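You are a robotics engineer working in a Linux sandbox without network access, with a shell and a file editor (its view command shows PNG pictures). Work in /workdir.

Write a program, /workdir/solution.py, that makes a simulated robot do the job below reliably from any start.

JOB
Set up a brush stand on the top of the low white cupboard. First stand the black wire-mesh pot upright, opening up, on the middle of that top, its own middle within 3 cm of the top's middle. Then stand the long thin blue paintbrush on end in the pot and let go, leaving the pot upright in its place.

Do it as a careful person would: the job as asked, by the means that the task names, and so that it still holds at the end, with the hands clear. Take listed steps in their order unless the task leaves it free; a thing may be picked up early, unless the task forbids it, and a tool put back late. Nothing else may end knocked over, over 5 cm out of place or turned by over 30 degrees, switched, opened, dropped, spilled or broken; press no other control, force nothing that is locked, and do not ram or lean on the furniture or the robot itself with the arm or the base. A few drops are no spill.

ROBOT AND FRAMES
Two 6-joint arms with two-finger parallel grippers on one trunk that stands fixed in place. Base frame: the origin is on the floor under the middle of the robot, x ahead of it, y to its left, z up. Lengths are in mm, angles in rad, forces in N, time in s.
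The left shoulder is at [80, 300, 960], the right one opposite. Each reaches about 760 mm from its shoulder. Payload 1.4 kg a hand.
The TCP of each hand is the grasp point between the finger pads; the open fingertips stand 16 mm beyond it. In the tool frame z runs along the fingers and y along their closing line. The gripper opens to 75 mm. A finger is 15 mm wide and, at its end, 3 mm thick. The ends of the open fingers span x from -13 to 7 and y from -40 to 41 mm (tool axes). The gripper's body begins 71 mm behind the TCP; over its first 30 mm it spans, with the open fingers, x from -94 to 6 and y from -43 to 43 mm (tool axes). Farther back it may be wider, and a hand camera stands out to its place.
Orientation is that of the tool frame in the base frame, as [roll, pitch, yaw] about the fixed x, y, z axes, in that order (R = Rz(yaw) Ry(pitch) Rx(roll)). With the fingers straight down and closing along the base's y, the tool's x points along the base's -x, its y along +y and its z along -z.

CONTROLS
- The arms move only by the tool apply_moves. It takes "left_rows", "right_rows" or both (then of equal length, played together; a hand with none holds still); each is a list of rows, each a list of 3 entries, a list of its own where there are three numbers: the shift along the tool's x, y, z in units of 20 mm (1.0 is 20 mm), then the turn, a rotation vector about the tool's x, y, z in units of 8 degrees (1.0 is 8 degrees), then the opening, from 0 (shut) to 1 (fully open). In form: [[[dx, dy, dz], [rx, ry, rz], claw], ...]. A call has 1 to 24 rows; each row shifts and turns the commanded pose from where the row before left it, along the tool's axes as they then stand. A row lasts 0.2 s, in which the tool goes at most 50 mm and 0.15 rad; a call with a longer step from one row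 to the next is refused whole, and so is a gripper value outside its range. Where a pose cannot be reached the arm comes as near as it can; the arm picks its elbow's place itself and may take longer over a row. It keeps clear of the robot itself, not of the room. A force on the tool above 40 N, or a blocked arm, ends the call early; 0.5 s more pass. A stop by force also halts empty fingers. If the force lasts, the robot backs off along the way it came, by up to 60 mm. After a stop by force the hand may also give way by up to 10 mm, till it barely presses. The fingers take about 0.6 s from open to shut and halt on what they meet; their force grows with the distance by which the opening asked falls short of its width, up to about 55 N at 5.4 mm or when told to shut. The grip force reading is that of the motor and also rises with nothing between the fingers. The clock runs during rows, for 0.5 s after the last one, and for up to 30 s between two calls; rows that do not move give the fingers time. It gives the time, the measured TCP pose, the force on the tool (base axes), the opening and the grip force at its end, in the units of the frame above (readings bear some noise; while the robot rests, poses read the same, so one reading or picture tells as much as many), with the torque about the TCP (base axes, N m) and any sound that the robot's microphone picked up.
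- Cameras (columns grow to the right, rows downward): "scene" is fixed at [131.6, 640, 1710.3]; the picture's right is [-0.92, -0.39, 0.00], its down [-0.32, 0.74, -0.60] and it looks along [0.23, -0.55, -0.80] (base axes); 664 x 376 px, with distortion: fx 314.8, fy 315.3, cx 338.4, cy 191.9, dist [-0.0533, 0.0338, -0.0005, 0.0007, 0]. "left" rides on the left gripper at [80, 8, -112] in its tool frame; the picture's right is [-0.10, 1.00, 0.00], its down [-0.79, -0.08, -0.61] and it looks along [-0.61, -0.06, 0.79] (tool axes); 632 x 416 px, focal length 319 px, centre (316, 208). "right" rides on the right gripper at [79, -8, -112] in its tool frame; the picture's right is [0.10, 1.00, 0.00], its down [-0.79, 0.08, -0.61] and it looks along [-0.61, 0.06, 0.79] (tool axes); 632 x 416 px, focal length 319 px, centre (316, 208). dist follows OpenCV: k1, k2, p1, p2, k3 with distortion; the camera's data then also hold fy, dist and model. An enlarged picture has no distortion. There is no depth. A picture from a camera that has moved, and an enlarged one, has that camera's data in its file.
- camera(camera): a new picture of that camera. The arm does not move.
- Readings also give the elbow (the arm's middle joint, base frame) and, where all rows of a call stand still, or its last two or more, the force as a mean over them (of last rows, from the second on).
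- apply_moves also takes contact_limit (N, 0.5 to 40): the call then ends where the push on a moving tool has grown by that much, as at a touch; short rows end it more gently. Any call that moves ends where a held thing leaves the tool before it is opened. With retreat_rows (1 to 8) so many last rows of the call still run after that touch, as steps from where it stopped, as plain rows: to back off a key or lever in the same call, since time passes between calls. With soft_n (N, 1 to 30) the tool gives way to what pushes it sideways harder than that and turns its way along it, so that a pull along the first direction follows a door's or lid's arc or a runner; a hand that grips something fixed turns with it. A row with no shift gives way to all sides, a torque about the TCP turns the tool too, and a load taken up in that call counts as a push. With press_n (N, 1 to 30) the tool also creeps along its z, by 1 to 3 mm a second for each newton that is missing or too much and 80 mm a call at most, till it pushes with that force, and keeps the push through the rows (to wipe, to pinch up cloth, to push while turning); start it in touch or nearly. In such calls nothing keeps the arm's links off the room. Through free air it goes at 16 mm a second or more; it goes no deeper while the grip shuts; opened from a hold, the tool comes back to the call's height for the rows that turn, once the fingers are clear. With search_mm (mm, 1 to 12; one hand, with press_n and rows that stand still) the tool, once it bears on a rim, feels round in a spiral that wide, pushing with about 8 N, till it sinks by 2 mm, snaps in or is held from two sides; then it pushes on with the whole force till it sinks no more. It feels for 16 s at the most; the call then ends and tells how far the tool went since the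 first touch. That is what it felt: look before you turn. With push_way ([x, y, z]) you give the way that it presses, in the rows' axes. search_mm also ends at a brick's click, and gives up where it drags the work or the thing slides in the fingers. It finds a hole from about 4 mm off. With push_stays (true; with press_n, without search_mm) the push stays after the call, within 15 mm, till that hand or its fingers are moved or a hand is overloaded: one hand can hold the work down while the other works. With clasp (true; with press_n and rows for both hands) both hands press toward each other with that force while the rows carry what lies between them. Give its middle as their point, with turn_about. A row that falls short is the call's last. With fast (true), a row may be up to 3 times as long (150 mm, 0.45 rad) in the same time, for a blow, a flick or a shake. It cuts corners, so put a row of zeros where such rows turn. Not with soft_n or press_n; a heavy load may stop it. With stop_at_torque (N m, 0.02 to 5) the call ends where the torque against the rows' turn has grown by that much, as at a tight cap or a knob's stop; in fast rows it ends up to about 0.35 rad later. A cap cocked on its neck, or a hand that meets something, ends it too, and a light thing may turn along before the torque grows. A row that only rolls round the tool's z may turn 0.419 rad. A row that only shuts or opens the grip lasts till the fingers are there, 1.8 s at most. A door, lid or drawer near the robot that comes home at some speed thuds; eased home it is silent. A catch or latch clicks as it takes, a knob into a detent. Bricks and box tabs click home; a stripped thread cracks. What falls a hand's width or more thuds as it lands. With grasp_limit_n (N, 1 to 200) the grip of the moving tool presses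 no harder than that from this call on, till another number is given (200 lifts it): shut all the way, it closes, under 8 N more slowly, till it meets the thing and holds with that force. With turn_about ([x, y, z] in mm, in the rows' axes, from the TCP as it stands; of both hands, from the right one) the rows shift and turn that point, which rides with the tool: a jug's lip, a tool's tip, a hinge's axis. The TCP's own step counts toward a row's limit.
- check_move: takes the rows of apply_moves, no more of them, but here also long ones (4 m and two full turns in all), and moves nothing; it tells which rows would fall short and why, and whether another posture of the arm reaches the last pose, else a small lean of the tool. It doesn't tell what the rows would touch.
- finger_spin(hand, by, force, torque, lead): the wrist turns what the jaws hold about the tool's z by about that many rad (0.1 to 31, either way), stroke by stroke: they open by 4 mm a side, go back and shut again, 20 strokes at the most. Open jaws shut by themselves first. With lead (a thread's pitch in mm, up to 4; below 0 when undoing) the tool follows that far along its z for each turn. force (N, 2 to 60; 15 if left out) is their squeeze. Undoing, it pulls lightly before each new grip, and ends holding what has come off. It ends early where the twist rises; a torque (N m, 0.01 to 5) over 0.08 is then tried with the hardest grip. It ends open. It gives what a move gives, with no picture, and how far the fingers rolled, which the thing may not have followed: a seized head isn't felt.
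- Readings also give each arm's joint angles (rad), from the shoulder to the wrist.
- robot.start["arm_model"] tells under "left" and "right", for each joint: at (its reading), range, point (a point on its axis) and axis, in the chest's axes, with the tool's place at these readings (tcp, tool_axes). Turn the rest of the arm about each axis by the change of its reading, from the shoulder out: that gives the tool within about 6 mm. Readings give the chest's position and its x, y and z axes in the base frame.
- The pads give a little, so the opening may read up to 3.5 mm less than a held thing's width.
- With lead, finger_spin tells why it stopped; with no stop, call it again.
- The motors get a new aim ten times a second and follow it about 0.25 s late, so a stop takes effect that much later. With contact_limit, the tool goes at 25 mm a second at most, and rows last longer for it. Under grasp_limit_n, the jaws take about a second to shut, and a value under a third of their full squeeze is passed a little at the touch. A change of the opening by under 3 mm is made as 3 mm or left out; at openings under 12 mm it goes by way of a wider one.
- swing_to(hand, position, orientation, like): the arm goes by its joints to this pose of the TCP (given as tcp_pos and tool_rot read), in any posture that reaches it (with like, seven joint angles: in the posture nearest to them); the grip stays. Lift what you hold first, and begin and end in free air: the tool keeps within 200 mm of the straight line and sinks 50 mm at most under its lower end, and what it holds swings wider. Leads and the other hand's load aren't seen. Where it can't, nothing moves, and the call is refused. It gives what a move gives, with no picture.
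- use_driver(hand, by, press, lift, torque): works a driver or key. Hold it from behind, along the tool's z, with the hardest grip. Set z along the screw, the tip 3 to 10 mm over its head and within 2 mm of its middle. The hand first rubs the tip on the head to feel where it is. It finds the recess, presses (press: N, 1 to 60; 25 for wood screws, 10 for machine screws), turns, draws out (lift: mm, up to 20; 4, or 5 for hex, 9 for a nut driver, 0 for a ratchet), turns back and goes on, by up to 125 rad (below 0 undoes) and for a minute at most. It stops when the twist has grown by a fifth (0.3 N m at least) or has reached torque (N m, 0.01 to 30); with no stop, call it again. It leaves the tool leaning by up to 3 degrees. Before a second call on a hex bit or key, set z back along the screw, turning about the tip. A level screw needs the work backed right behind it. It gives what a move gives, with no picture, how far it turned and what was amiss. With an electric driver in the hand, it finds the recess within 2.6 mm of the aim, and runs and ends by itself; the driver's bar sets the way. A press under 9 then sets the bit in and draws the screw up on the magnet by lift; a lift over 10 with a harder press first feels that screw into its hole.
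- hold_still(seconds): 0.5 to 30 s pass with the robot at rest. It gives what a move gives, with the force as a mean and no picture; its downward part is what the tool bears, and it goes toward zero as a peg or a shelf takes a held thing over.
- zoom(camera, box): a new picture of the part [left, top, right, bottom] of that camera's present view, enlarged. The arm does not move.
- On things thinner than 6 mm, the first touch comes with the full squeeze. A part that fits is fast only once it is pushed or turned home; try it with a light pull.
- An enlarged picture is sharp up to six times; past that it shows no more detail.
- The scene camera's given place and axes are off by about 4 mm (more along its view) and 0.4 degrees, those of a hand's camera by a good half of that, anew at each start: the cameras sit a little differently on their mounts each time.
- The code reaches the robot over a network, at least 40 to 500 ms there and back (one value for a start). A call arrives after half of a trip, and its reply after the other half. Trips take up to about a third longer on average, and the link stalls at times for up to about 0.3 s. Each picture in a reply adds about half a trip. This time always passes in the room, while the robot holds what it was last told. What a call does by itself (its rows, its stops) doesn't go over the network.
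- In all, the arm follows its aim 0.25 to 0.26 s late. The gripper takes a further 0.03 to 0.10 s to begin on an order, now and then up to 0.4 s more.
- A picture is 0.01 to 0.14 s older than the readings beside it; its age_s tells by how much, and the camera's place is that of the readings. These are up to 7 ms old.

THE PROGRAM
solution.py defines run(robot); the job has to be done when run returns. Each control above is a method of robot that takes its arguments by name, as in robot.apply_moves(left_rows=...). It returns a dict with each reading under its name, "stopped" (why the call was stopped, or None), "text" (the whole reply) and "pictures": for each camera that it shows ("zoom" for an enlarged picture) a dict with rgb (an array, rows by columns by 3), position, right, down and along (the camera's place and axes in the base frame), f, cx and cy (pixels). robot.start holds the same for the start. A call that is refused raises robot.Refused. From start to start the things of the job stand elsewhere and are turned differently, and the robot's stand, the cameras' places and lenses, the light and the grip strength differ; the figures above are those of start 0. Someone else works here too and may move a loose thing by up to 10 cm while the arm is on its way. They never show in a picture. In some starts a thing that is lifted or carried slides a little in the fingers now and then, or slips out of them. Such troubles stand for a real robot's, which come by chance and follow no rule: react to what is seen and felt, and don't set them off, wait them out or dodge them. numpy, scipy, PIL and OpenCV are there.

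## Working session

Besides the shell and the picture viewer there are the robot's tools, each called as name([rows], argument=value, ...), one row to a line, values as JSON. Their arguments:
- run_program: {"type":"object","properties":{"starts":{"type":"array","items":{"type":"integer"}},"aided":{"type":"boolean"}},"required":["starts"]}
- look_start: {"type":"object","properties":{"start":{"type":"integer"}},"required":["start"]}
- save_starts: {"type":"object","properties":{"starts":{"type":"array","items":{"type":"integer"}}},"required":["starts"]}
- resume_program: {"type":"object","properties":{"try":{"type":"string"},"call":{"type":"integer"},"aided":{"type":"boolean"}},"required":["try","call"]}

Start 0 reads:
time_s: 0.0
left_tcp_pos: [397.0, 302.2, 885.1]
left_tool_rot: [3.137, 0.0, -3.141]
left_ft_force: [0.4, 0.2, 0.7]
left_torque: [0.02, -0.01, 0.03]
left_width: 75.0
left_finger_force: 0.0
left_joint angles: [-0.003, 0.466, 0.0, 1.628, 1.047, 1.576, -0.003]
left_elbow: [199.2, 301.0, 1195.9]
right_tcp_pos: [397.6, -303.1, 884.4]
right_tool_rot: [-3.133, 0.003, -3.14]
right_ft_force: [-0.6, -0.3, 0.1]
right_torque: [-0.02, 0.01, -0.01]
right_width: 75.0
right_finger_force: 0.1
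right_joint angles: [-0.003, 0.468, 0.0, 1.628, 1.044, 1.58, -0.005]
right_elbow: [198.9, -301.1, 1196.0]
chest position: [0.1, 0.1, 960.1]
chest axes: [[1.0, 0.0, 0.0], [0.0, 1.0, 0.0], [0.0, 0.0, 1.0]]
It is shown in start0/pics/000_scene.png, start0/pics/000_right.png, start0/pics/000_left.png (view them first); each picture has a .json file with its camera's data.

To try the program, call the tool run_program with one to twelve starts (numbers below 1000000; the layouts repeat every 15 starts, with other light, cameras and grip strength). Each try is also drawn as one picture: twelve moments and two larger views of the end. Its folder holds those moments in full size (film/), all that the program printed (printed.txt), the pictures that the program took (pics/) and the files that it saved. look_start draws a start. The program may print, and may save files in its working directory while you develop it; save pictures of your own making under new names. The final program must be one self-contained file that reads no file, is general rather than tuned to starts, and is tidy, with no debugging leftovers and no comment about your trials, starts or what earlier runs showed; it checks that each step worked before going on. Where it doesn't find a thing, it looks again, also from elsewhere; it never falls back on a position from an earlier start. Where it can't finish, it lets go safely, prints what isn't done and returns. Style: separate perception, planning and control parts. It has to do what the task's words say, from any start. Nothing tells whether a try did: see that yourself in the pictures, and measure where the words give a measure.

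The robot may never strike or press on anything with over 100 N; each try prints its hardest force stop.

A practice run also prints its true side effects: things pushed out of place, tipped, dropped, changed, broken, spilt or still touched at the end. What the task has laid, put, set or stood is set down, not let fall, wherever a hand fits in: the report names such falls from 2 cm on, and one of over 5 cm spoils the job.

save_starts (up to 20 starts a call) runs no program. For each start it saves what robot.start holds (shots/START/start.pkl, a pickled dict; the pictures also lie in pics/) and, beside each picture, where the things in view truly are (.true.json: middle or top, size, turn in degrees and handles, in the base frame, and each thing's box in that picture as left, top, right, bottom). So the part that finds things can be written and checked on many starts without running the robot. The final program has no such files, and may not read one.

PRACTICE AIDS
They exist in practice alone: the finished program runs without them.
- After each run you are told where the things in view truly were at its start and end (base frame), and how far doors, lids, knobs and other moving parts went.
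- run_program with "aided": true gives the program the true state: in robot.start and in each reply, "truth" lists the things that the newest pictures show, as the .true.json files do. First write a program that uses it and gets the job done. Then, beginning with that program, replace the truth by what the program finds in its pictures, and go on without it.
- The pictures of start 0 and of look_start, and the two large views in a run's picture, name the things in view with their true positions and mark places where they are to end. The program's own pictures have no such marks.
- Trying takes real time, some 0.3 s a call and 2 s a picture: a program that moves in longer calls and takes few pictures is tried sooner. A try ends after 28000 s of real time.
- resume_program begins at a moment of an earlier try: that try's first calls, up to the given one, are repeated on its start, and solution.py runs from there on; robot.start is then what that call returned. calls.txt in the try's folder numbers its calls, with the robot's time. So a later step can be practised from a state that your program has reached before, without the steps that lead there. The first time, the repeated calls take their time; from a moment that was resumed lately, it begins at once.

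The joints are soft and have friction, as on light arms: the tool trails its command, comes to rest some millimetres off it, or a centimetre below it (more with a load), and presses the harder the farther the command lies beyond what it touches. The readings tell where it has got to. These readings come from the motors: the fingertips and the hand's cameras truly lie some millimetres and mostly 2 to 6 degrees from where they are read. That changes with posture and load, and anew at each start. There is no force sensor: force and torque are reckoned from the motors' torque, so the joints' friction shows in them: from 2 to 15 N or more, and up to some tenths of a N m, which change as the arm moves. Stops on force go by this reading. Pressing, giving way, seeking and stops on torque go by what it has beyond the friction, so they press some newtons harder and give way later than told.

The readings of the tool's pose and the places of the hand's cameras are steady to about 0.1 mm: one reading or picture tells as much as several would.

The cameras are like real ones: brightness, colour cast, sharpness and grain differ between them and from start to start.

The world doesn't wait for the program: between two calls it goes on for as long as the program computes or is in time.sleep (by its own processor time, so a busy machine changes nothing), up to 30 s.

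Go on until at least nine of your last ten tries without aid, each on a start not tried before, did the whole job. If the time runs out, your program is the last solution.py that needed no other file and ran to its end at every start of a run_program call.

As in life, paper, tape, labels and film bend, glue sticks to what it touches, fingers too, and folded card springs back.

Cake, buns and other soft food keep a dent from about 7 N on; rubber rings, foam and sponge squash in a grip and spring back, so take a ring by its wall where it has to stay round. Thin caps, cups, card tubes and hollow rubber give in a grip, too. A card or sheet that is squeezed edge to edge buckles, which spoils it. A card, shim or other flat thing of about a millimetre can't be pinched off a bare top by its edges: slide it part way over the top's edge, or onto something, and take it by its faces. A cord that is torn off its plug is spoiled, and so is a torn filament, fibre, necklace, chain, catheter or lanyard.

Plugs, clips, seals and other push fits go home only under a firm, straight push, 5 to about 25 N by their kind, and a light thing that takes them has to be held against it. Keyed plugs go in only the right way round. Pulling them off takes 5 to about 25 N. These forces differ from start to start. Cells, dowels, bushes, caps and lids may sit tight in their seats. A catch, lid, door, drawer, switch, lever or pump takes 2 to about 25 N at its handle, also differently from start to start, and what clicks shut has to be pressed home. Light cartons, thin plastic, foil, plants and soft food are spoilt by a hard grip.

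```bash
cd /workdir; ls -laR . | head -50; cat start0/pics/*.json; nproc; free -g; python3 -c "import cv2, scipy, numpy; print(cv2.__version__, scipy.__version__, numpy.__version__)"; pip list 2>/dev/null
```

```text
.:
total 16
drwxr-xr-x  4 agent agent 4096 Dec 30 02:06 .
drwxr-xr-x 22 root  root  4096 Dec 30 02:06 ..
drwxr-xr-x  2 agent agent 4096 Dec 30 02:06 pics
drwxr-xr-x  3 agent agent 4096 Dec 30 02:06 start0

./pics:
total 8
drwxr-xr-x 2 agent agent 4096 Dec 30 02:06 .
drwxr-xr-x 4 agent agent 4096 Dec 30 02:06 ..

./start0:
total 12
drwxr-xr-x 3 agent agent 4096 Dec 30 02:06 .
drwxr-xr-x 4 agent agent 4096 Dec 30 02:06 ..
drwxr-xr-x 2 agent agent 4096 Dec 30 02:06 pics

./start0/pics:
total 952
drwxr-xr-x 2 agent agent   4096 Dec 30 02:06 .
drwxr-xr-x 3 agent agent   4096 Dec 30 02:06 ..
-rw-r--r-- 1 agent agent    195 Jan  1  1970 000_left.json
-rw-r--r-- 1 agent agent 293342 Jan  1  1970 000_left.png
-rw-r--r-- 1 agent agent    197 Jan  1  1970 000_right.json
-rw-r--r-- 1 agent agent 320665 Jan  1  1970 000_right.png
-rw-r--r-- 1 agent agent    276 Jan  1  1970 000_scene.json
-rw-r--r-- 1 agent agent 332235 Jan  1  1970 000_scene.png
{"position": [316.2, 310.3, 997.0], "right": [0.0978, 0.9951, 0.0063], "down": [0.7867, -0.0812, 0.612], "along": [0.6095, -0.0549, -0.7909], "f": 318.6, "cx": 316.0, "cy": 208.0, "age_s": 0.036}{"position": [317.8, -311.2, 995.9], "right": [-0.0979, 0.9952, -0.0085], "down": [0.7854, 0.0825, 0.6135], "along": [0.6112, 0.0533, -0.7897], "f": 318.6, "cx": 316.0, "cy": 208.0, "age_s": 0.021}{"position": [131.6, 640.0, 1710.3], "right": [-0.9196, -0.3928, 0.0], "down": [-0.3151, 0.7379, -0.5968], "along": [0.2344, -0.5489, -0.8024], "f": 314.8, "cx": 338.4, "cy": 191.9, "fy": 315.3, "dist": [-0.0533, 0.0338, -0.0005, 0.0007, 0], "model":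 "radial", "age_s": 0.078}2
               total        used        free      shared  buff/cache   available
Mem:               3           0           3           0           0           3
Swap:              0           0           0
4.12.0 1.16.1 2.3.5
```

View /workdir/start0/pics/000_scene.png

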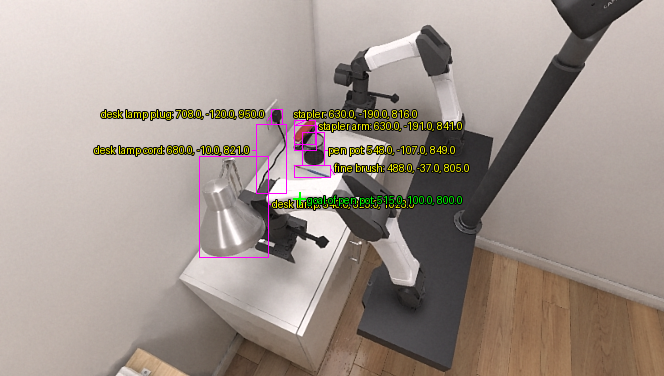

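View /workdir/start0/pics/000_right.png

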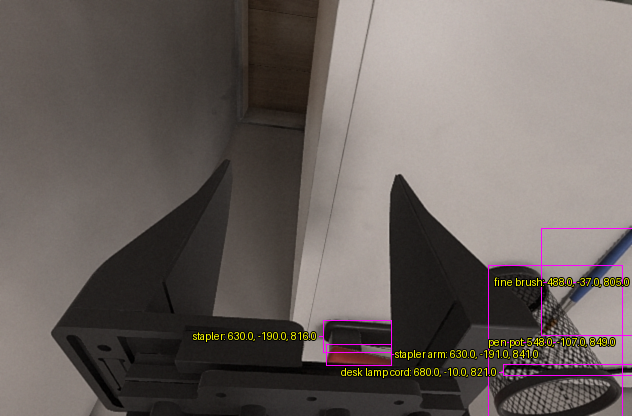

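View /workdir/start0/pics/000_left.png

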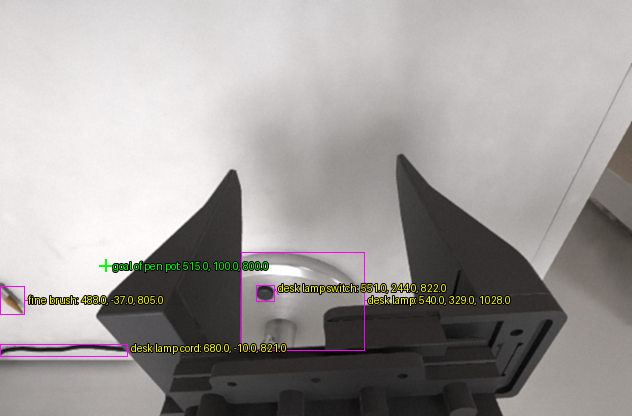

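save_starts(starts=[0,1,2,3,4,5,6,7,8,9,10,11,12,13,14])

```text
shots/0: start.pkl, pics/000_scene.true.json, pics/000_right.true.json, pics/000_left.true.json
shots/1: start.pkl, pics/000_scene.true.json, pics/000_right.true.json, pics/000_left.true.json
shots/2: start.pkl, pics/000_scene.true.json, pics/000_right.true.json, pics/000_left.true.json
shots/3: start.pkl, pics/000_scene.true.json, pics/000_right.true.json, pics/000_left.true.json
shots/4: start.pkl, pics/000_scene.true.json, pics/000_right.true.json, pics/000_left.true.json
shots/5: start.pkl, pics/000_scene.true.json, pics/000_right.true.json, pics/000_left.true.json
shots/6: start.pkl, pics/000_scene.true.json, pics/000_right.true.json, pics/000_left.true.json
shots/7: start.pkl, pics/000_scene.true.json, pics/000_right.true.json, pics/000_left.true.json
shots/8: start.pkl, pics/000_scene.true.json, pics/000_right.true.json, pics/000_left.true.json
shots/9: start.pkl, pics/000_scene.true.json, pics/000_right.true.json, pics/000_left.true.json
shots/10: start.pkl, pics/000_scene.true.json, pics/000_right.true.json, pics/000_left.true.json
shots/11: start.pkl, pics/000_scene.true.json, pics/000_right.true.json, pics/000_left.true.json
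shots/12: start.pkl, pics/000_scene.true.json, pics/000_right.true.json, pics/000_left.true.json
shots/13: start.pkl, pics/000_scene.true.json, pics/000_right.true.json, pics/000_left.true.json
shots/14: start.pkl, pics/000_scene.true.json, pics/000_right.true.json, pics/000_left.true.json
```

```bash
cd /workdir; ls shots/0 shots/0/pics; cat shots/0/pics/000_scene.true.json; echo; python3 -c "
import pickle
d=pickle.load(open('shots/0/start.pkl','rb'))
for k,v in d.items():
    if k=='pictures':
        for c,p in v.items(): print(c,{a:(b if a!='rgb' else b.shape) for a,b in p.items()})
    else: print(k,repr(v))
"
```

```text
shots/0:
pics
start.pkl

shots/0/pics:
000_left.json
000_left.png
000_left.true.json
000_right.json
000_right.png
000_right.true.json
000_scene.json
000_scene.png
000_scene.true.json
{"time_s": 0.0, "things": [{"name": "pen pot", "centre": [548.0, -107.0, 849.0], "size": [80.0, 80.0, 98.0], "yaw": -81.0, "tilt": 0, "foot_top_z": [800.0, 898.0], "box": [302, 132, 324, 165]}, {"name": "craft cupboard top", "top": [515.0, 100.0, 800.0], "size": [790.0, 390.0], "yaw": -90.0}, {"name": "fine brush", "centre": [488.0, -37.0, 805.0], "size": [225.0, 9.0, 10.0], "yaw": 1.0, "tilt": 0, "foot_top_z": [800.0, 810.0], "box": [294, 165, 330, 177]}, {"name": "desk lamp", "centre": [540.0, 329.0, 1028.0], "size": [170.0, 374.0, 456.0], "yaw": -140.0, "tilt": 0, "foot_top_z": [800.0, 1256.0], "box": [199, 156, 268, 257]}, {"name": "desk lamp switch", "centre": [551.0, 244.0, 822.0], "handles": [[551.0, 244.0, 825.0]], "moves": "slides", "axis": [0.0, 0.0, -1.0], "now": -0.0, "shut_open": [0.0, 2.0]}, {"name": "stapler arm", "centre": [630.0, -191.0, 841.0], "handles": [[630.0, -150.0, 856.0]], "moves": "turns", "axis": [-1.0, 0.0, 0.0], "pivot": [630.0, -249.0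, 824.0], "now": -0.0, "shut_open": [0.0, 9.0], "box": [294, 120, 315, 144]}, {"name": "stapler", "centre": [630.0, -190.0, 816.0], "size": [150.0, 38.0, 32.0], "yaw": -90.0, "tilt": 0, "foot_top_z": [800.0, 832.0], "box": [294, 125, 316, 150]}, {"name": "desk lamp plug", "centre": [708.0, -120.0, 950.0], "size": [36.0, 40.0, 43.0], "yaw": -90.0, "tilt": 90, "foot_top_z": [930.0, 970.0], "box": [271, 109, 282, 124]}, {"name": "desk lamp cord", "centre": [680.0, -10.0, 821.0], "corners": [[693.0, -127.0, 857.0], [662.0, 185.0, 809.0], [662.0, 185.0, 809.0], [690.0, -128.0, 828.0]], "top_z": 920.0, "box": [256, 124, 286, 193]}]}
stopped None
text 'time_s: 0.0\nleft_tcp_pos: [397.0, 302.2, 885.1]\nleft_tool_rot: [3.137, 0.0, -3.141]\nleft_ft_force: [0.4, 0.2, 0.7]\nleft_torque: [0.02, -0.01, 0.03]\nleft_width: 75.0\nleft_finger_force: 0.0\nleft_joint angles: [-0.003, 0.466, 0.0, 1.628, 1.047, 1.576, -0.003]\nleft_elbow: [199.2, 301.0, 1195.9]\nright_tcp_pos: [397.6, -303.1, 884.4]\nright_tool_rot: [-3.133, 0.003, -3.14]\nright_ft_force: [-0.6, -0.3, 0.1]\nright_torque: [-0.02, 0.01, -0.01]\nright_width: 75.0\nright_finger_force: 0.1\nright_joint angles: [-0.003, 0.468, 0.0, 1.628, 1.044, 1.58, -0.005]\nright_elbow: [198.9, -301.1, 1196.0]\nchest position: [0.1, 0.1, 960.1]\nchest axes: [[1.0, 0.0, 0.0], [0.0, 1.0, 0.0], [0.0, 0.0, 1.0]]'
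time_s 0.0
left_tcp_pos [397.0, 302.2, 885.1]
left_tool_rot [3.137, 0.0, -3.141]
left_ft_force [0.4, 0.2, 0.7]
left_torque [0.02, -0.01, 0.03]
left_width 75.0
left_finger_force 0.0
left_joint angles [-0.003, 0.466, 0.0, 1.628, 1.047, 1.576, -0.003]
left_elbow [199.2, 301.0, 1195.9]
right_tcp_pos [397.6, -303.1, 884.4]
right_tool_rot [-3.133, 0.003, -3.14]
right_ft_force [-0.6, -0.3, 0.1]
right_torque [-0.02, 0.01, -0.01]
right_width 75.0
right_finger_force 0.1
right_joint angles [-0.003, 0.468, 0.0, 1.628, 1.044, 1.58, -0.005]
right_elbow [198.9, -301.1, 1196.0]
chest position [0.1, 0.1, 960.1]
chest axes [[1.0, 0.0, 0.0], [0.0, 1.0, 0.0], [0.0, 0.0, 1.0]]
scene {'position': array([ 131.6,  640. , 1710.3]), 'right': array([-0.9196, -0.3928,  0.    ]), 'down': array([-0.3151,  0.7379, -0.5968]), 'along': array([ 0.2344, -0.5489, -0.8024]), 'f': 314.8, 'cx': 338.4, 'cy': 191.9, 'fy': 315.3, 'dist': array([-0.0533,  0.0338, -0.0005,  0.0007,  0.    ]), 'model': 'radial', 'age_s': 0.078, 'rgb': (376, 664, 3)}
right {'position': array([ 317.8, -311.2,  995.9]), 'right': array([-0.0979,  0.9952, -0.0085]), 'down': array([0.7854, 0.0825, 0.6135]), 'along': array([ 0.6112,  0.0533, -0.7897]), 'f': 318.6, 'cx': 316.0, 'cy': 208.0, 'age_s': 0.021, 'rgb': (416, 632, 3)}
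left {'position': array([316.2, 310.3, 997. ]), 'right': array([0.0978, 0.9951, 0.0063]), 'down': array([ 0.7867, -0.0812,  0.612 ]), 'along': array([ 0.6095, -0.0549, -0.7909]), 'f': 318.6, 'cx': 316.0, 'cy': 208.0, 'age_s': 0.036, 'rgb': (416, 632, 3)}
arm_model {'left': {'at': [-0.00419, 0.46583, 0.0, 1.62769, 1.04737, 1.57656, -0.00401], 'range': [[-2.58309, 3.01942], [-1.53589, 2.05949], [0.0, 0.0], [0.03491, 3.05433], [-1.53589, 1.53589], [0.03491, 3.10669], [-2.05949, 2.05949]], 'point': [[60.0, 300.0, -40.9], [80.0, 300.1, 0.0], [80.0, 300.1, 0.0], [198.6, 300.6, 235.9], [440.8, 301.6, 165.5], [480.4, 301.7, 91.6], [440.9, 301.8, 56.2]], 'axis': [[0.0, 0.0, -1.0], [-0.0042, 1.0, 0.0], [0.0, 0.0, 0.0], [-0.0042, 1.0, 0.0], [-0.0042, 1.0, 0.0], [1.0, 0.0042, 0.0007], [-0.0006, -0.0058, 1.0]], 'slides': [False, False, False, False, False, False, False], 'tcp': [397.0, 302.5, -74.8], 'tool_axes': [[-1.0, -0.0001, -0.0006], [-0.0001, 1.0, 0.0058], [0.0006, 0.0058, -1.0]]}, 'right': {'at': [-0.00401, 0.46775, 0.0, 1.62804, 1.04301, 1.57952, -0.00489], 'range': [[-2.58309, 3.01942], [-1.53589, 2.05949], [0.0, 0.0], [0.03491, 3.05433], [-1.53589, 1.53589], [0.03491, 3.10669], [-2.05949, 2.05949]], 'point': [[60.0, -300.0, -40.9], [80.0, -300.1, 0.0], [80.0, -300.1, 0.0], [199.0, -300.5, 235.6], [441.1, -301.5, 164.8], [480.8, -301.7, 90.9], [441.4, -301.8, 55.5]], 'axis': [[0.0, 0.0, 1.0], [0.004, 1.0, 0.0], [0.0, 0.0, 0.0], [0.004, 1.0, 0.0], [0.004, 1.0, 0.0], [-1.0, 0.004, -0.0028], [0.0028, -0.0087, -1.0]], 'slides': [False, False, False, False, False, False, False], 'tcp': [397.8, -303.0, -75.6], 'tool_axes': [[-1.0, -0.0009, -0.0027], [-0.0009, 1.0, -0.0087], [0.0028, -0.0087, -1.0]]}}
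```

```bash
cd /workdir; cat > /tmp/t.py <<'E'
import json,pickle,glob,cv2,numpy as np
for s in range(15):
    d=pickle.load(open(f'shots/{s}/start.pkl','rb'))
    print('==',s,d['left_tcp_pos'],d['right_tcp_pos'],d['pictures']['scene']['position'],d['pictures']['scene']['along'],d['pictures']['scene']['f'],d['pictures']['left']['f'],d['chest position'])
    seen={}
    for c in ['scene','left','right']:
        for t in json.load(open(f'shots/{s}/pics/000_{c}.true.json'))['things']:
            seen.setdefault(t['name'],t)
    for n,t in seen.items():
        if 'switch' in n or 'arm' in n: continue
        print('   ',n,t.get('centre',t.get('top')),t.get('size'),t.get('yaw'),t.get('tilt'),t.get('foot_top_z'))
ims=[cv2.imread(f'shots/{s}/pics/000_scene.png') for s in range(15)]
for k in range(0,15,4):
    sub=ims[k:k+4]
    while len(sub)<4: sub.append(np.zeros_like(ims[0]))
    m=np.vstack([np.hstack(sub[:2]),np.hstack(sub[2:])])
    cv2.imwrite(f'/tmp/m{k}.png',cv2.resize(m,None,fx=1.4,fy=1.4,interpolation=cv2.INTER_CUBIC))
E
python3 /tmp/t.py
```

```text
== 0 [397.0, 302.2, 885.1] [397.6, -303.1, 884.4] [ 131.6  640.  1710.3] [ 0.2344 -0.5489 -0.8024] 314.8 318.6 [0.1, 0.1, 960.1]
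    pen pot [548.0, -107.0, 849.0] [80.0, 80.0, 98.0] -81.0 0 [800.0, 898.0]
    craft cupboard top [515.0, 100.0, 800.0] [790.0, 390.0] -90.0 None None
    fine brush [488.0, -37.0, 805.0] [225.0, 9.0, 10.0] 1.0 0 [800.0, 810.0]
    desk lamp [540.0, 329.0, 1028.0] [170.0, 374.0, 456.0] -140.0 0 [800.0, 1256.0]
    stapler [630.0, -190.0, 816.0] [150.0, 38.0, 32.0] -90.0 0 [800.0, 832.0]
    desk lamp plug [708.0, -120.0, 950.0] [36.0, 40.0, 43.0] -90.0 90 [930.0, 970.0]
    desk lamp cord [680.0, -10.0, 821.0] None None None None
== 1 [398.1, 302.6, 885.3] [396.3, -300.9, 884.3] [ 376.4  719.5 1765. ] [ 0.029  -0.5462 -0.8371] 380.1 318.6 [0.1, -0.2, 960.2]
    pen pot [570.0, 14.0, 849.0] [80.0, 80.0, 98.0] 106.0 0 [800.0, 898.0]
    craft cupboard top [565.0, 100.0, 800.0] [790.0, 390.0] -90.0 None None
    fine brush [429.0, -48.0, 805.0] [225.0, 9.0, 10.0] -58.0 0 [800.0, 810.0]
    desk lamp [590.0, 329.0, 1028.0] [170.0, 374.0, 456.0] -140.0 0 [800.0, 1256.0]
    stapler [680.0, -190.0, 816.0] [150.0, 38.0, 32.0] -90.0 0 [800.0, 832.0]
    desk lamp plug [758.0, -120.0, 950.0] [36.0, 40.0, 43.0] -90.0 90 [930.0, 970.0]
    desk lamp cord [730.0, -10.0, 821.0] None None None None
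    left craft cupboard door [354.0, 299.0, 441.0] None None None None
== 2 [397.2, 300.6, 885.1] [393.8, -302.8, 884.3] [ 233.4  550.8 2225.3] [ 0.0996 -0.342  -0.9344] 449.9 318.6 [-0.1, -0.0, 960.1]
    pen pot [504.0, -170.0, 849.0] [80.0, 80.0, 98.0] 142.0 0 [800.0, 898.0]
    craft cupboard top [565.0, 100.0, 800.0] [790.0, 390.0] -90.0 None None
    fine brush [486.0, -30.0, 805.0] [225.0, 9.0, 10.0] 179.0 0 [800.0, 810.0]
    desk lamp [590.0, 329.0, 1028.0] [170.0, 374.0, 456.0] -140.0 0 [800.0, 1256.0]
    stapler [680.0, -190.0, 816.0] [150.0, 38.0, 32.0] -90.0 0 [800.0, 832.0]
    desk lamp plug [758.0, -120.0, 950.0] [36.0, 40.0, 43.0] -90.0 90 [930.0, 970.0]
    left craft cupboard door [354.0, 299.0, 441.0] None None None None
    desk lamp cord [730.0, -10.0, 821.0] None None None None
== 3 [398.5, 303.0, 885.9] [398.9, -300.1, 884.7] [ 272.5  152.3 1984.5] [ 0.1169 -0.121  -0.9858] 384.3 318.6 [-0.1, -0.1, 960.0]
    pen pot [460.0, -141.0, 849.0] [80.0, 80.0, 98.0] 171.0 0 [800.0, 898.0]
    craft cupboard top [515.0, 100.0, 800.0] [790.0, 390.0] -90.0 None None
    fine brush [388.0, -13.0, 805.0] [225.0, 9.0, 10.0] 154.0 0 [800.0, 810.0]
    desk lamp [540.0, 329.0, 1028.0] [170.0, 374.0, 456.0] -140.0 0 [800.0, 1256.0]
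    stapler [630.0, -190.0, 816.0] [150.0, 38.0, 32.0] -90.0 0 [800.0, 832.0]
    desk lamp plug [708.0, -120.0, 950.0] [36.0, 40.0, 43.0] -90.0 90 [930.0, 970.0]
    desk lamp cord [680.0, -10.0, 821.0] None None None None
== 4 [394.2, 300.3, 888.7] [398.3, -303.3, 884.9] [ 439.8  908.2 2058.6] [-0.0149 -0.566  -0.8242] 477.3 318.6 [0.0, -0.1, 959.9]
    pen pot [548.0, -108.0, 849.0] [80.0, 80.0, 98.0] 4.0 0 [800.0, 898.0]
    craft cupboard top [515.0, 100.0, 800.0] [790.0, 390.0] -90.0 None None
    fine brush [418.0, -211.0, 805.0] [225.0, 9.0, 10.0] 177.0 0 [800.0, 810.0]
    desk lamp [540.0, 329.0, 1028.0] [170.0, 374.0, 456.0] -140.0 0 [800.0, 1256.0]
    stapler [630.0, -190.0, 816.0] [150.0, 38.0, 32.0] -90.0 0 [800.0, 832.0]
    desk lamp plug [708.0, -120.0, 950.0] [36.0, 40.0, 43.0] -90.0 90 [930.0, 970.0]
    desk lamp cord [680.0, -10.0, 821.0] None None None None
== 5 [396.5, 296.9, 885.4] [396.8, -303.1, 884.2] [ 479.   676.5 1793.7] [-0.0491 -0.5575 -0.8287] 328.0 318.6 [-0.0, -0.1, 960.1]
    pen pot [521.0, -201.0, 849.0] [80.0, 80.0, 98.0] -15.0 0 [800.0, 898.0]
    craft cupboard top [515.0, 100.0, 800.0] [790.0, 390.0] -90.0 None None
    fine brush [399.0, -186.0, 805.0] [225.0, 9.0, 10.0] 72.0 0 [800.0, 810.0]
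    desk lamp [540.0, 329.0, 1028.0] [170.0, 374.0, 456.0] -140.0 0 [800.0, 1256.0]
    stapler [630.0, -190.0, 816.0] [150.0, 38.0, 32.0] -90.0 0 [800.0, 832.0]
    desk lamp plug [708.0, -120.0, 950.0] [36.0, 40.0, 43.0] -90.0 90 [930.0, 970.0]
    desk lamp cord [680.0, -10.0, 821.0] None None None None
== 6 [396.3, 297.4, 887.9] [308.4, -299.8, 884.4] [ 483.6  713.2 1776.8] [-0.1084 -0.5943 -0.7969] 333.5 318.6 [0.2, 0.2, 960.0]
    pen pot [459.0, -239.0, 849.0] [80.0, 80.0, 98.0] 40.0 0 [800.0, 898.0]
    craft cupboard top [465.0, 100.0, 800.0] [790.0, 390.0] -90.0 None None
    fine brush [289.0, -124.0, 805.0] [225.0, 9.0, 10.0] -77.0 0 [800.0, 810.0]
    desk lamp [490.0, 329.0, 1028.0] [170.0, 374.0, 456.0] -140.0 0 [800.0, 1256.0]
    stapler [580.0, -190.0, 816.0] [150.0, 38.0, 32.0] -90.0 0 [800.0, 832.0]
    desk lamp cord [630.0, -10.0, 821.0] None None None None
    desk lamp plug [658.0, -120.0, 950.0] [36.0, 40.0, 43.0] -90.0 90 [930.0, 970.0]
== 7 [398.4, 302.2, 885.9] [397.8, -303.0, 884.6] [-366.2 1126.8 2136.5] [ 0.4094 -0.6087 -0.6797] 477.3 318.6 [0.3, -0.1, 960.1]
    pen pot [546.0, -169.0, 849.0] [80.0, 80.0, 98.0] 103.0 0 [800.0, 898.0]
    craft cupboard top [515.0, 100.0, 800.0] [790.0, 390.0] -90.0 None None
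    fine brush [416.0, -100.0, 805.0] [225.0, 9.0, 10.0] -119.0 0 [800.0, 810.0]
    desk lamp [540.0, 329.0, 1028.0] [170.0, 374.0, 456.0] -140.0 0 [800.0, 1256.0]
    stapler [630.0, -190.0, 816.0] [150.0, 38.0, 32.0] -90.0 0 [800.0, 832.0]
    desk lamp plug [708.0, -120.0, 950.0] [36.0, 40.0, 43.0] -90.0 90 [930.0, 970.0]
    desk lamp cord [680.0, -10.0, 821.0] None None None None
== 8 [395.4, 299.4, 888.2] [397.1, -299.5, 884.3] [ 638.1  739.5 1724.2] [-0.1772 -0.5849 -0.7915] 348.1 318.6 [-0.1, 0.0, 960.1]
    pen pot [583.0, -121.0, 849.0] [80.0, 80.0, 98.0] -129.0 0 [800.0, 898.0]
    fine brush [476.0, -158.0, 805.0] [225.0, 9.0, 10.0] 90.0 0 [800.0, 810.0]
    desk lamp [590.0, 379.0, 1028.0] [170.0, 374.0, 456.0] -140.0 0 [800.0, 1256.0]
    stapler [680.0, -140.0, 816.0] [150.0, 38.0, 32.0] -90.0 0 [800.0, 832.0]
    desk lamp plug [758.0, -70.0, 950.0] [36.0, 40.0, 43.0] -90.0 90 [930.0, 970.0]
    desk lamp cord [730.0, 40.0, 821.0] None None None None
== 9 [396.6, 300.1, 884.9] [397.2, -303.2, 884.3] [ 263.2  899.  2067.2] [ 0.0776 -0.5442 -0.8353] 477.3 318.6 [0.0, -0.1, 960.1]
    pen pot [564.0, -14.0, 849.0] [80.0, 80.0, 98.0] 115.0 0 [800.0, 898.0]
    fine brush [406.0, -85.0, 805.0] [225.0, 9.0, 10.0] 108.0 0 [800.0, 810.0]
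    desk lamp [590.0, 329.0, 1028.0] [170.0, 374.0, 456.0] -140.0 0 [800.0, 1256.0]
    stapler [680.0, -190.0, 816.0] [150.0, 38.0, 32.0] -90.0 0 [800.0, 832.0]
    desk lamp plug [758.0, -120.0, 950.0] [36.0, 40.0, 43.0] -90.0 90 [930.0, 970.0]
    left craft cupboard door [354.0, 299.0, 441.0] None None None None
    desk lamp cord [730.0, -10.0, 821.0] None None None None
== 10 [306.8, 299.6, 884.9] [398.2, -301.3, 884.6] [ 139.3  557.8 1811.4] [ 0.1494 -0.5019 -0.8519] 334.2 318.6 [-0.1, -0.0, 959.8]
    pen pot [443.0, -181.0, 849.0] [80.0, 80.0, 98.0] -98.0 0 [800.0, 898.0]
    craft cupboard top [515.0, 50.0, 800.0] [790.0, 390.0] -90.0 None None
    fine brush [354.0, -239.0, 805.0] [225.0, 9.0, 10.0] -89.0 0 [800.0, 810.0]
    stapler [630.0, -240.0, 816.0] [150.0, 38.0, 32.0] -90.0 0 [800.0, 832.0]
    desk lamp [540.0, 279.0, 1028.0] [170.0, 374.0, 456.0] -140.0 0 [800.0, 1256.0]
    desk lamp plug [708.0, -170.0, 950.0] [36.0, 40.0, 43.0] -90.0 90 [930.0, 970.0]
    desk lamp cord [680.0, -60.0, 821.0] None None None None
    left craft cupboard door [304.0, 249.0, 441.0] None None None None
== 11 [396.4, 299.6, 885.7] [394.5, -298.8, 884.9] [ 509.1  675.8 1786.3] [-0.0911 -0.4871 -0.8686] 386.8 318.6 [-0.1, -0.2, 960.0]
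    pen pot [520.0, 16.0, 849.0] [80.0, 80.0, 98.0] 150.0 0 [800.0, 898.0]
    craft cupboard top [465.0, 150.0, 800.0] [790.0, 390.0] -90.0 None None
    fine brush [353.0, -63.0, 805.0] [225.0, 9.0, 10.0] -105.0 0 [800.0, 810.0]
    desk lamp [490.0, 379.0, 1028.0] [170.0, 374.0, 456.0] -140.0 0 [800.0, 1256.0]
    stapler [580.0, -140.0, 816.0] [150.0, 38.0, 32.0] -90.0 0 [800.0, 832.0]
    desk lamp plug [658.0, -70.0, 950.0] [36.0, 40.0, 43.0] -90.0 90 [930.0, 970.0]
    desk lamp cord [630.0, 40.0, 821.0] None None None None
== 12 [398.0, 298.4, 885.1] [396.8, -297.6, 884.4] [ 421.5  698.7 1795.8] [-0.0263 -0.4944 -0.8689] 367.4 318.6 [-0.1, 0.2, 959.9]
    pen pot [467.0, 30.0, 849.0] [80.0, 80.0, 98.0] -3.0 0 [800.0, 898.0]
    fine brush [365.0, -146.0, 805.0] [225.0, 9.0, 10.0] 110.0 0 [800.0, 810.0]
    desk lamp [540.0, 379.0, 1028.0] [170.0, 374.0, 456.0] -140.0 0 [800.0, 1256.0]
    stapler [630.0, -140.0, 816.0] [150.0, 38.0, 32.0] -90.0 0 [800.0, 832.0]
    desk lamp plug [708.0, -70.0, 950.0] [36.0, 40.0, 43.0] -90.0 90 [930.0, 970.0]
    desk lamp cord [680.0, 40.0, 821.0] None None None None
== 13 [306.8, 299.6, 885.0] [397.7, -300.0, 884.2] [  52.7   32.5 1930.8] [ 0.3682 -0.0315 -0.9292] 477.3 318.6 [0.1, -0.1, 960.1]
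    pen pot [591.0, -85.0, 849.0] [80.0, 80.0, 98.0] -173.0 0 [800.0, 898.0]
    craft cupboard top [515.0, 50.0, 800.0] [790.0, 390.0] -90.0 None None
    fine brush [369.0, -167.0, 805.0] [225.0, 9.0, 10.0] -87.0 0 [800.0, 810.0]
    stapler [630.0, -240.0, 816.0] [150.0, 38.0, 32.0] -90.0 0 [800.0, 832.0]
    desk lamp [540.0, 279.0, 1028.0] [170.0, 374.0, 456.0] -140.0 0 [800.0, 1256.0]
    desk lamp plug [708.0, -170.0, 950.0] [36.0, 40.0, 43.0] -90.0 90 [930.0, 970.0]
    desk lamp cord [680.0, -60.0, 821.0] None None None None
    left craft cupboard door [304.0, 249.0, 441.0] None None None None
== 14 [397.2, 302.0, 885.2] [398.2, -299.4, 884.5] [ 237.4  161.8 2309.1] [ 0.1246 -0.0523 -0.9908] 477.3 318.6 [-0.0, 0.0, 959.9]
    pen pot [465.0, -137.0, 849.0] [80.0, 80.0, 98.0] 17.0 0 [800.0, 898.0]
    craft cupboard top [465.0, 150.0, 800.0] [790.0, 390.0] -90.0 None None
    fine brush [366.0, -22.0, 805.0] [225.0, 9.0, 10.0] -87.0 0 [800.0, 810.0]
    desk lamp [490.0, 379.0, 1028.0] [170.0, 374.0, 456.0] -140.0 0 [800.0, 1256.0]
    stapler [580.0, -140.0, 816.0] [150.0, 38.0, 32.0] -90.0 0 [800.0, 832.0]
    desk lamp plug [658.0, -70.0, 950.0] [36.0, 40.0, 43.0] -90.0 90 [930.0, 970.0]
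    desk lamp cord [630.0, 40.0, 821.0] None None None None
```

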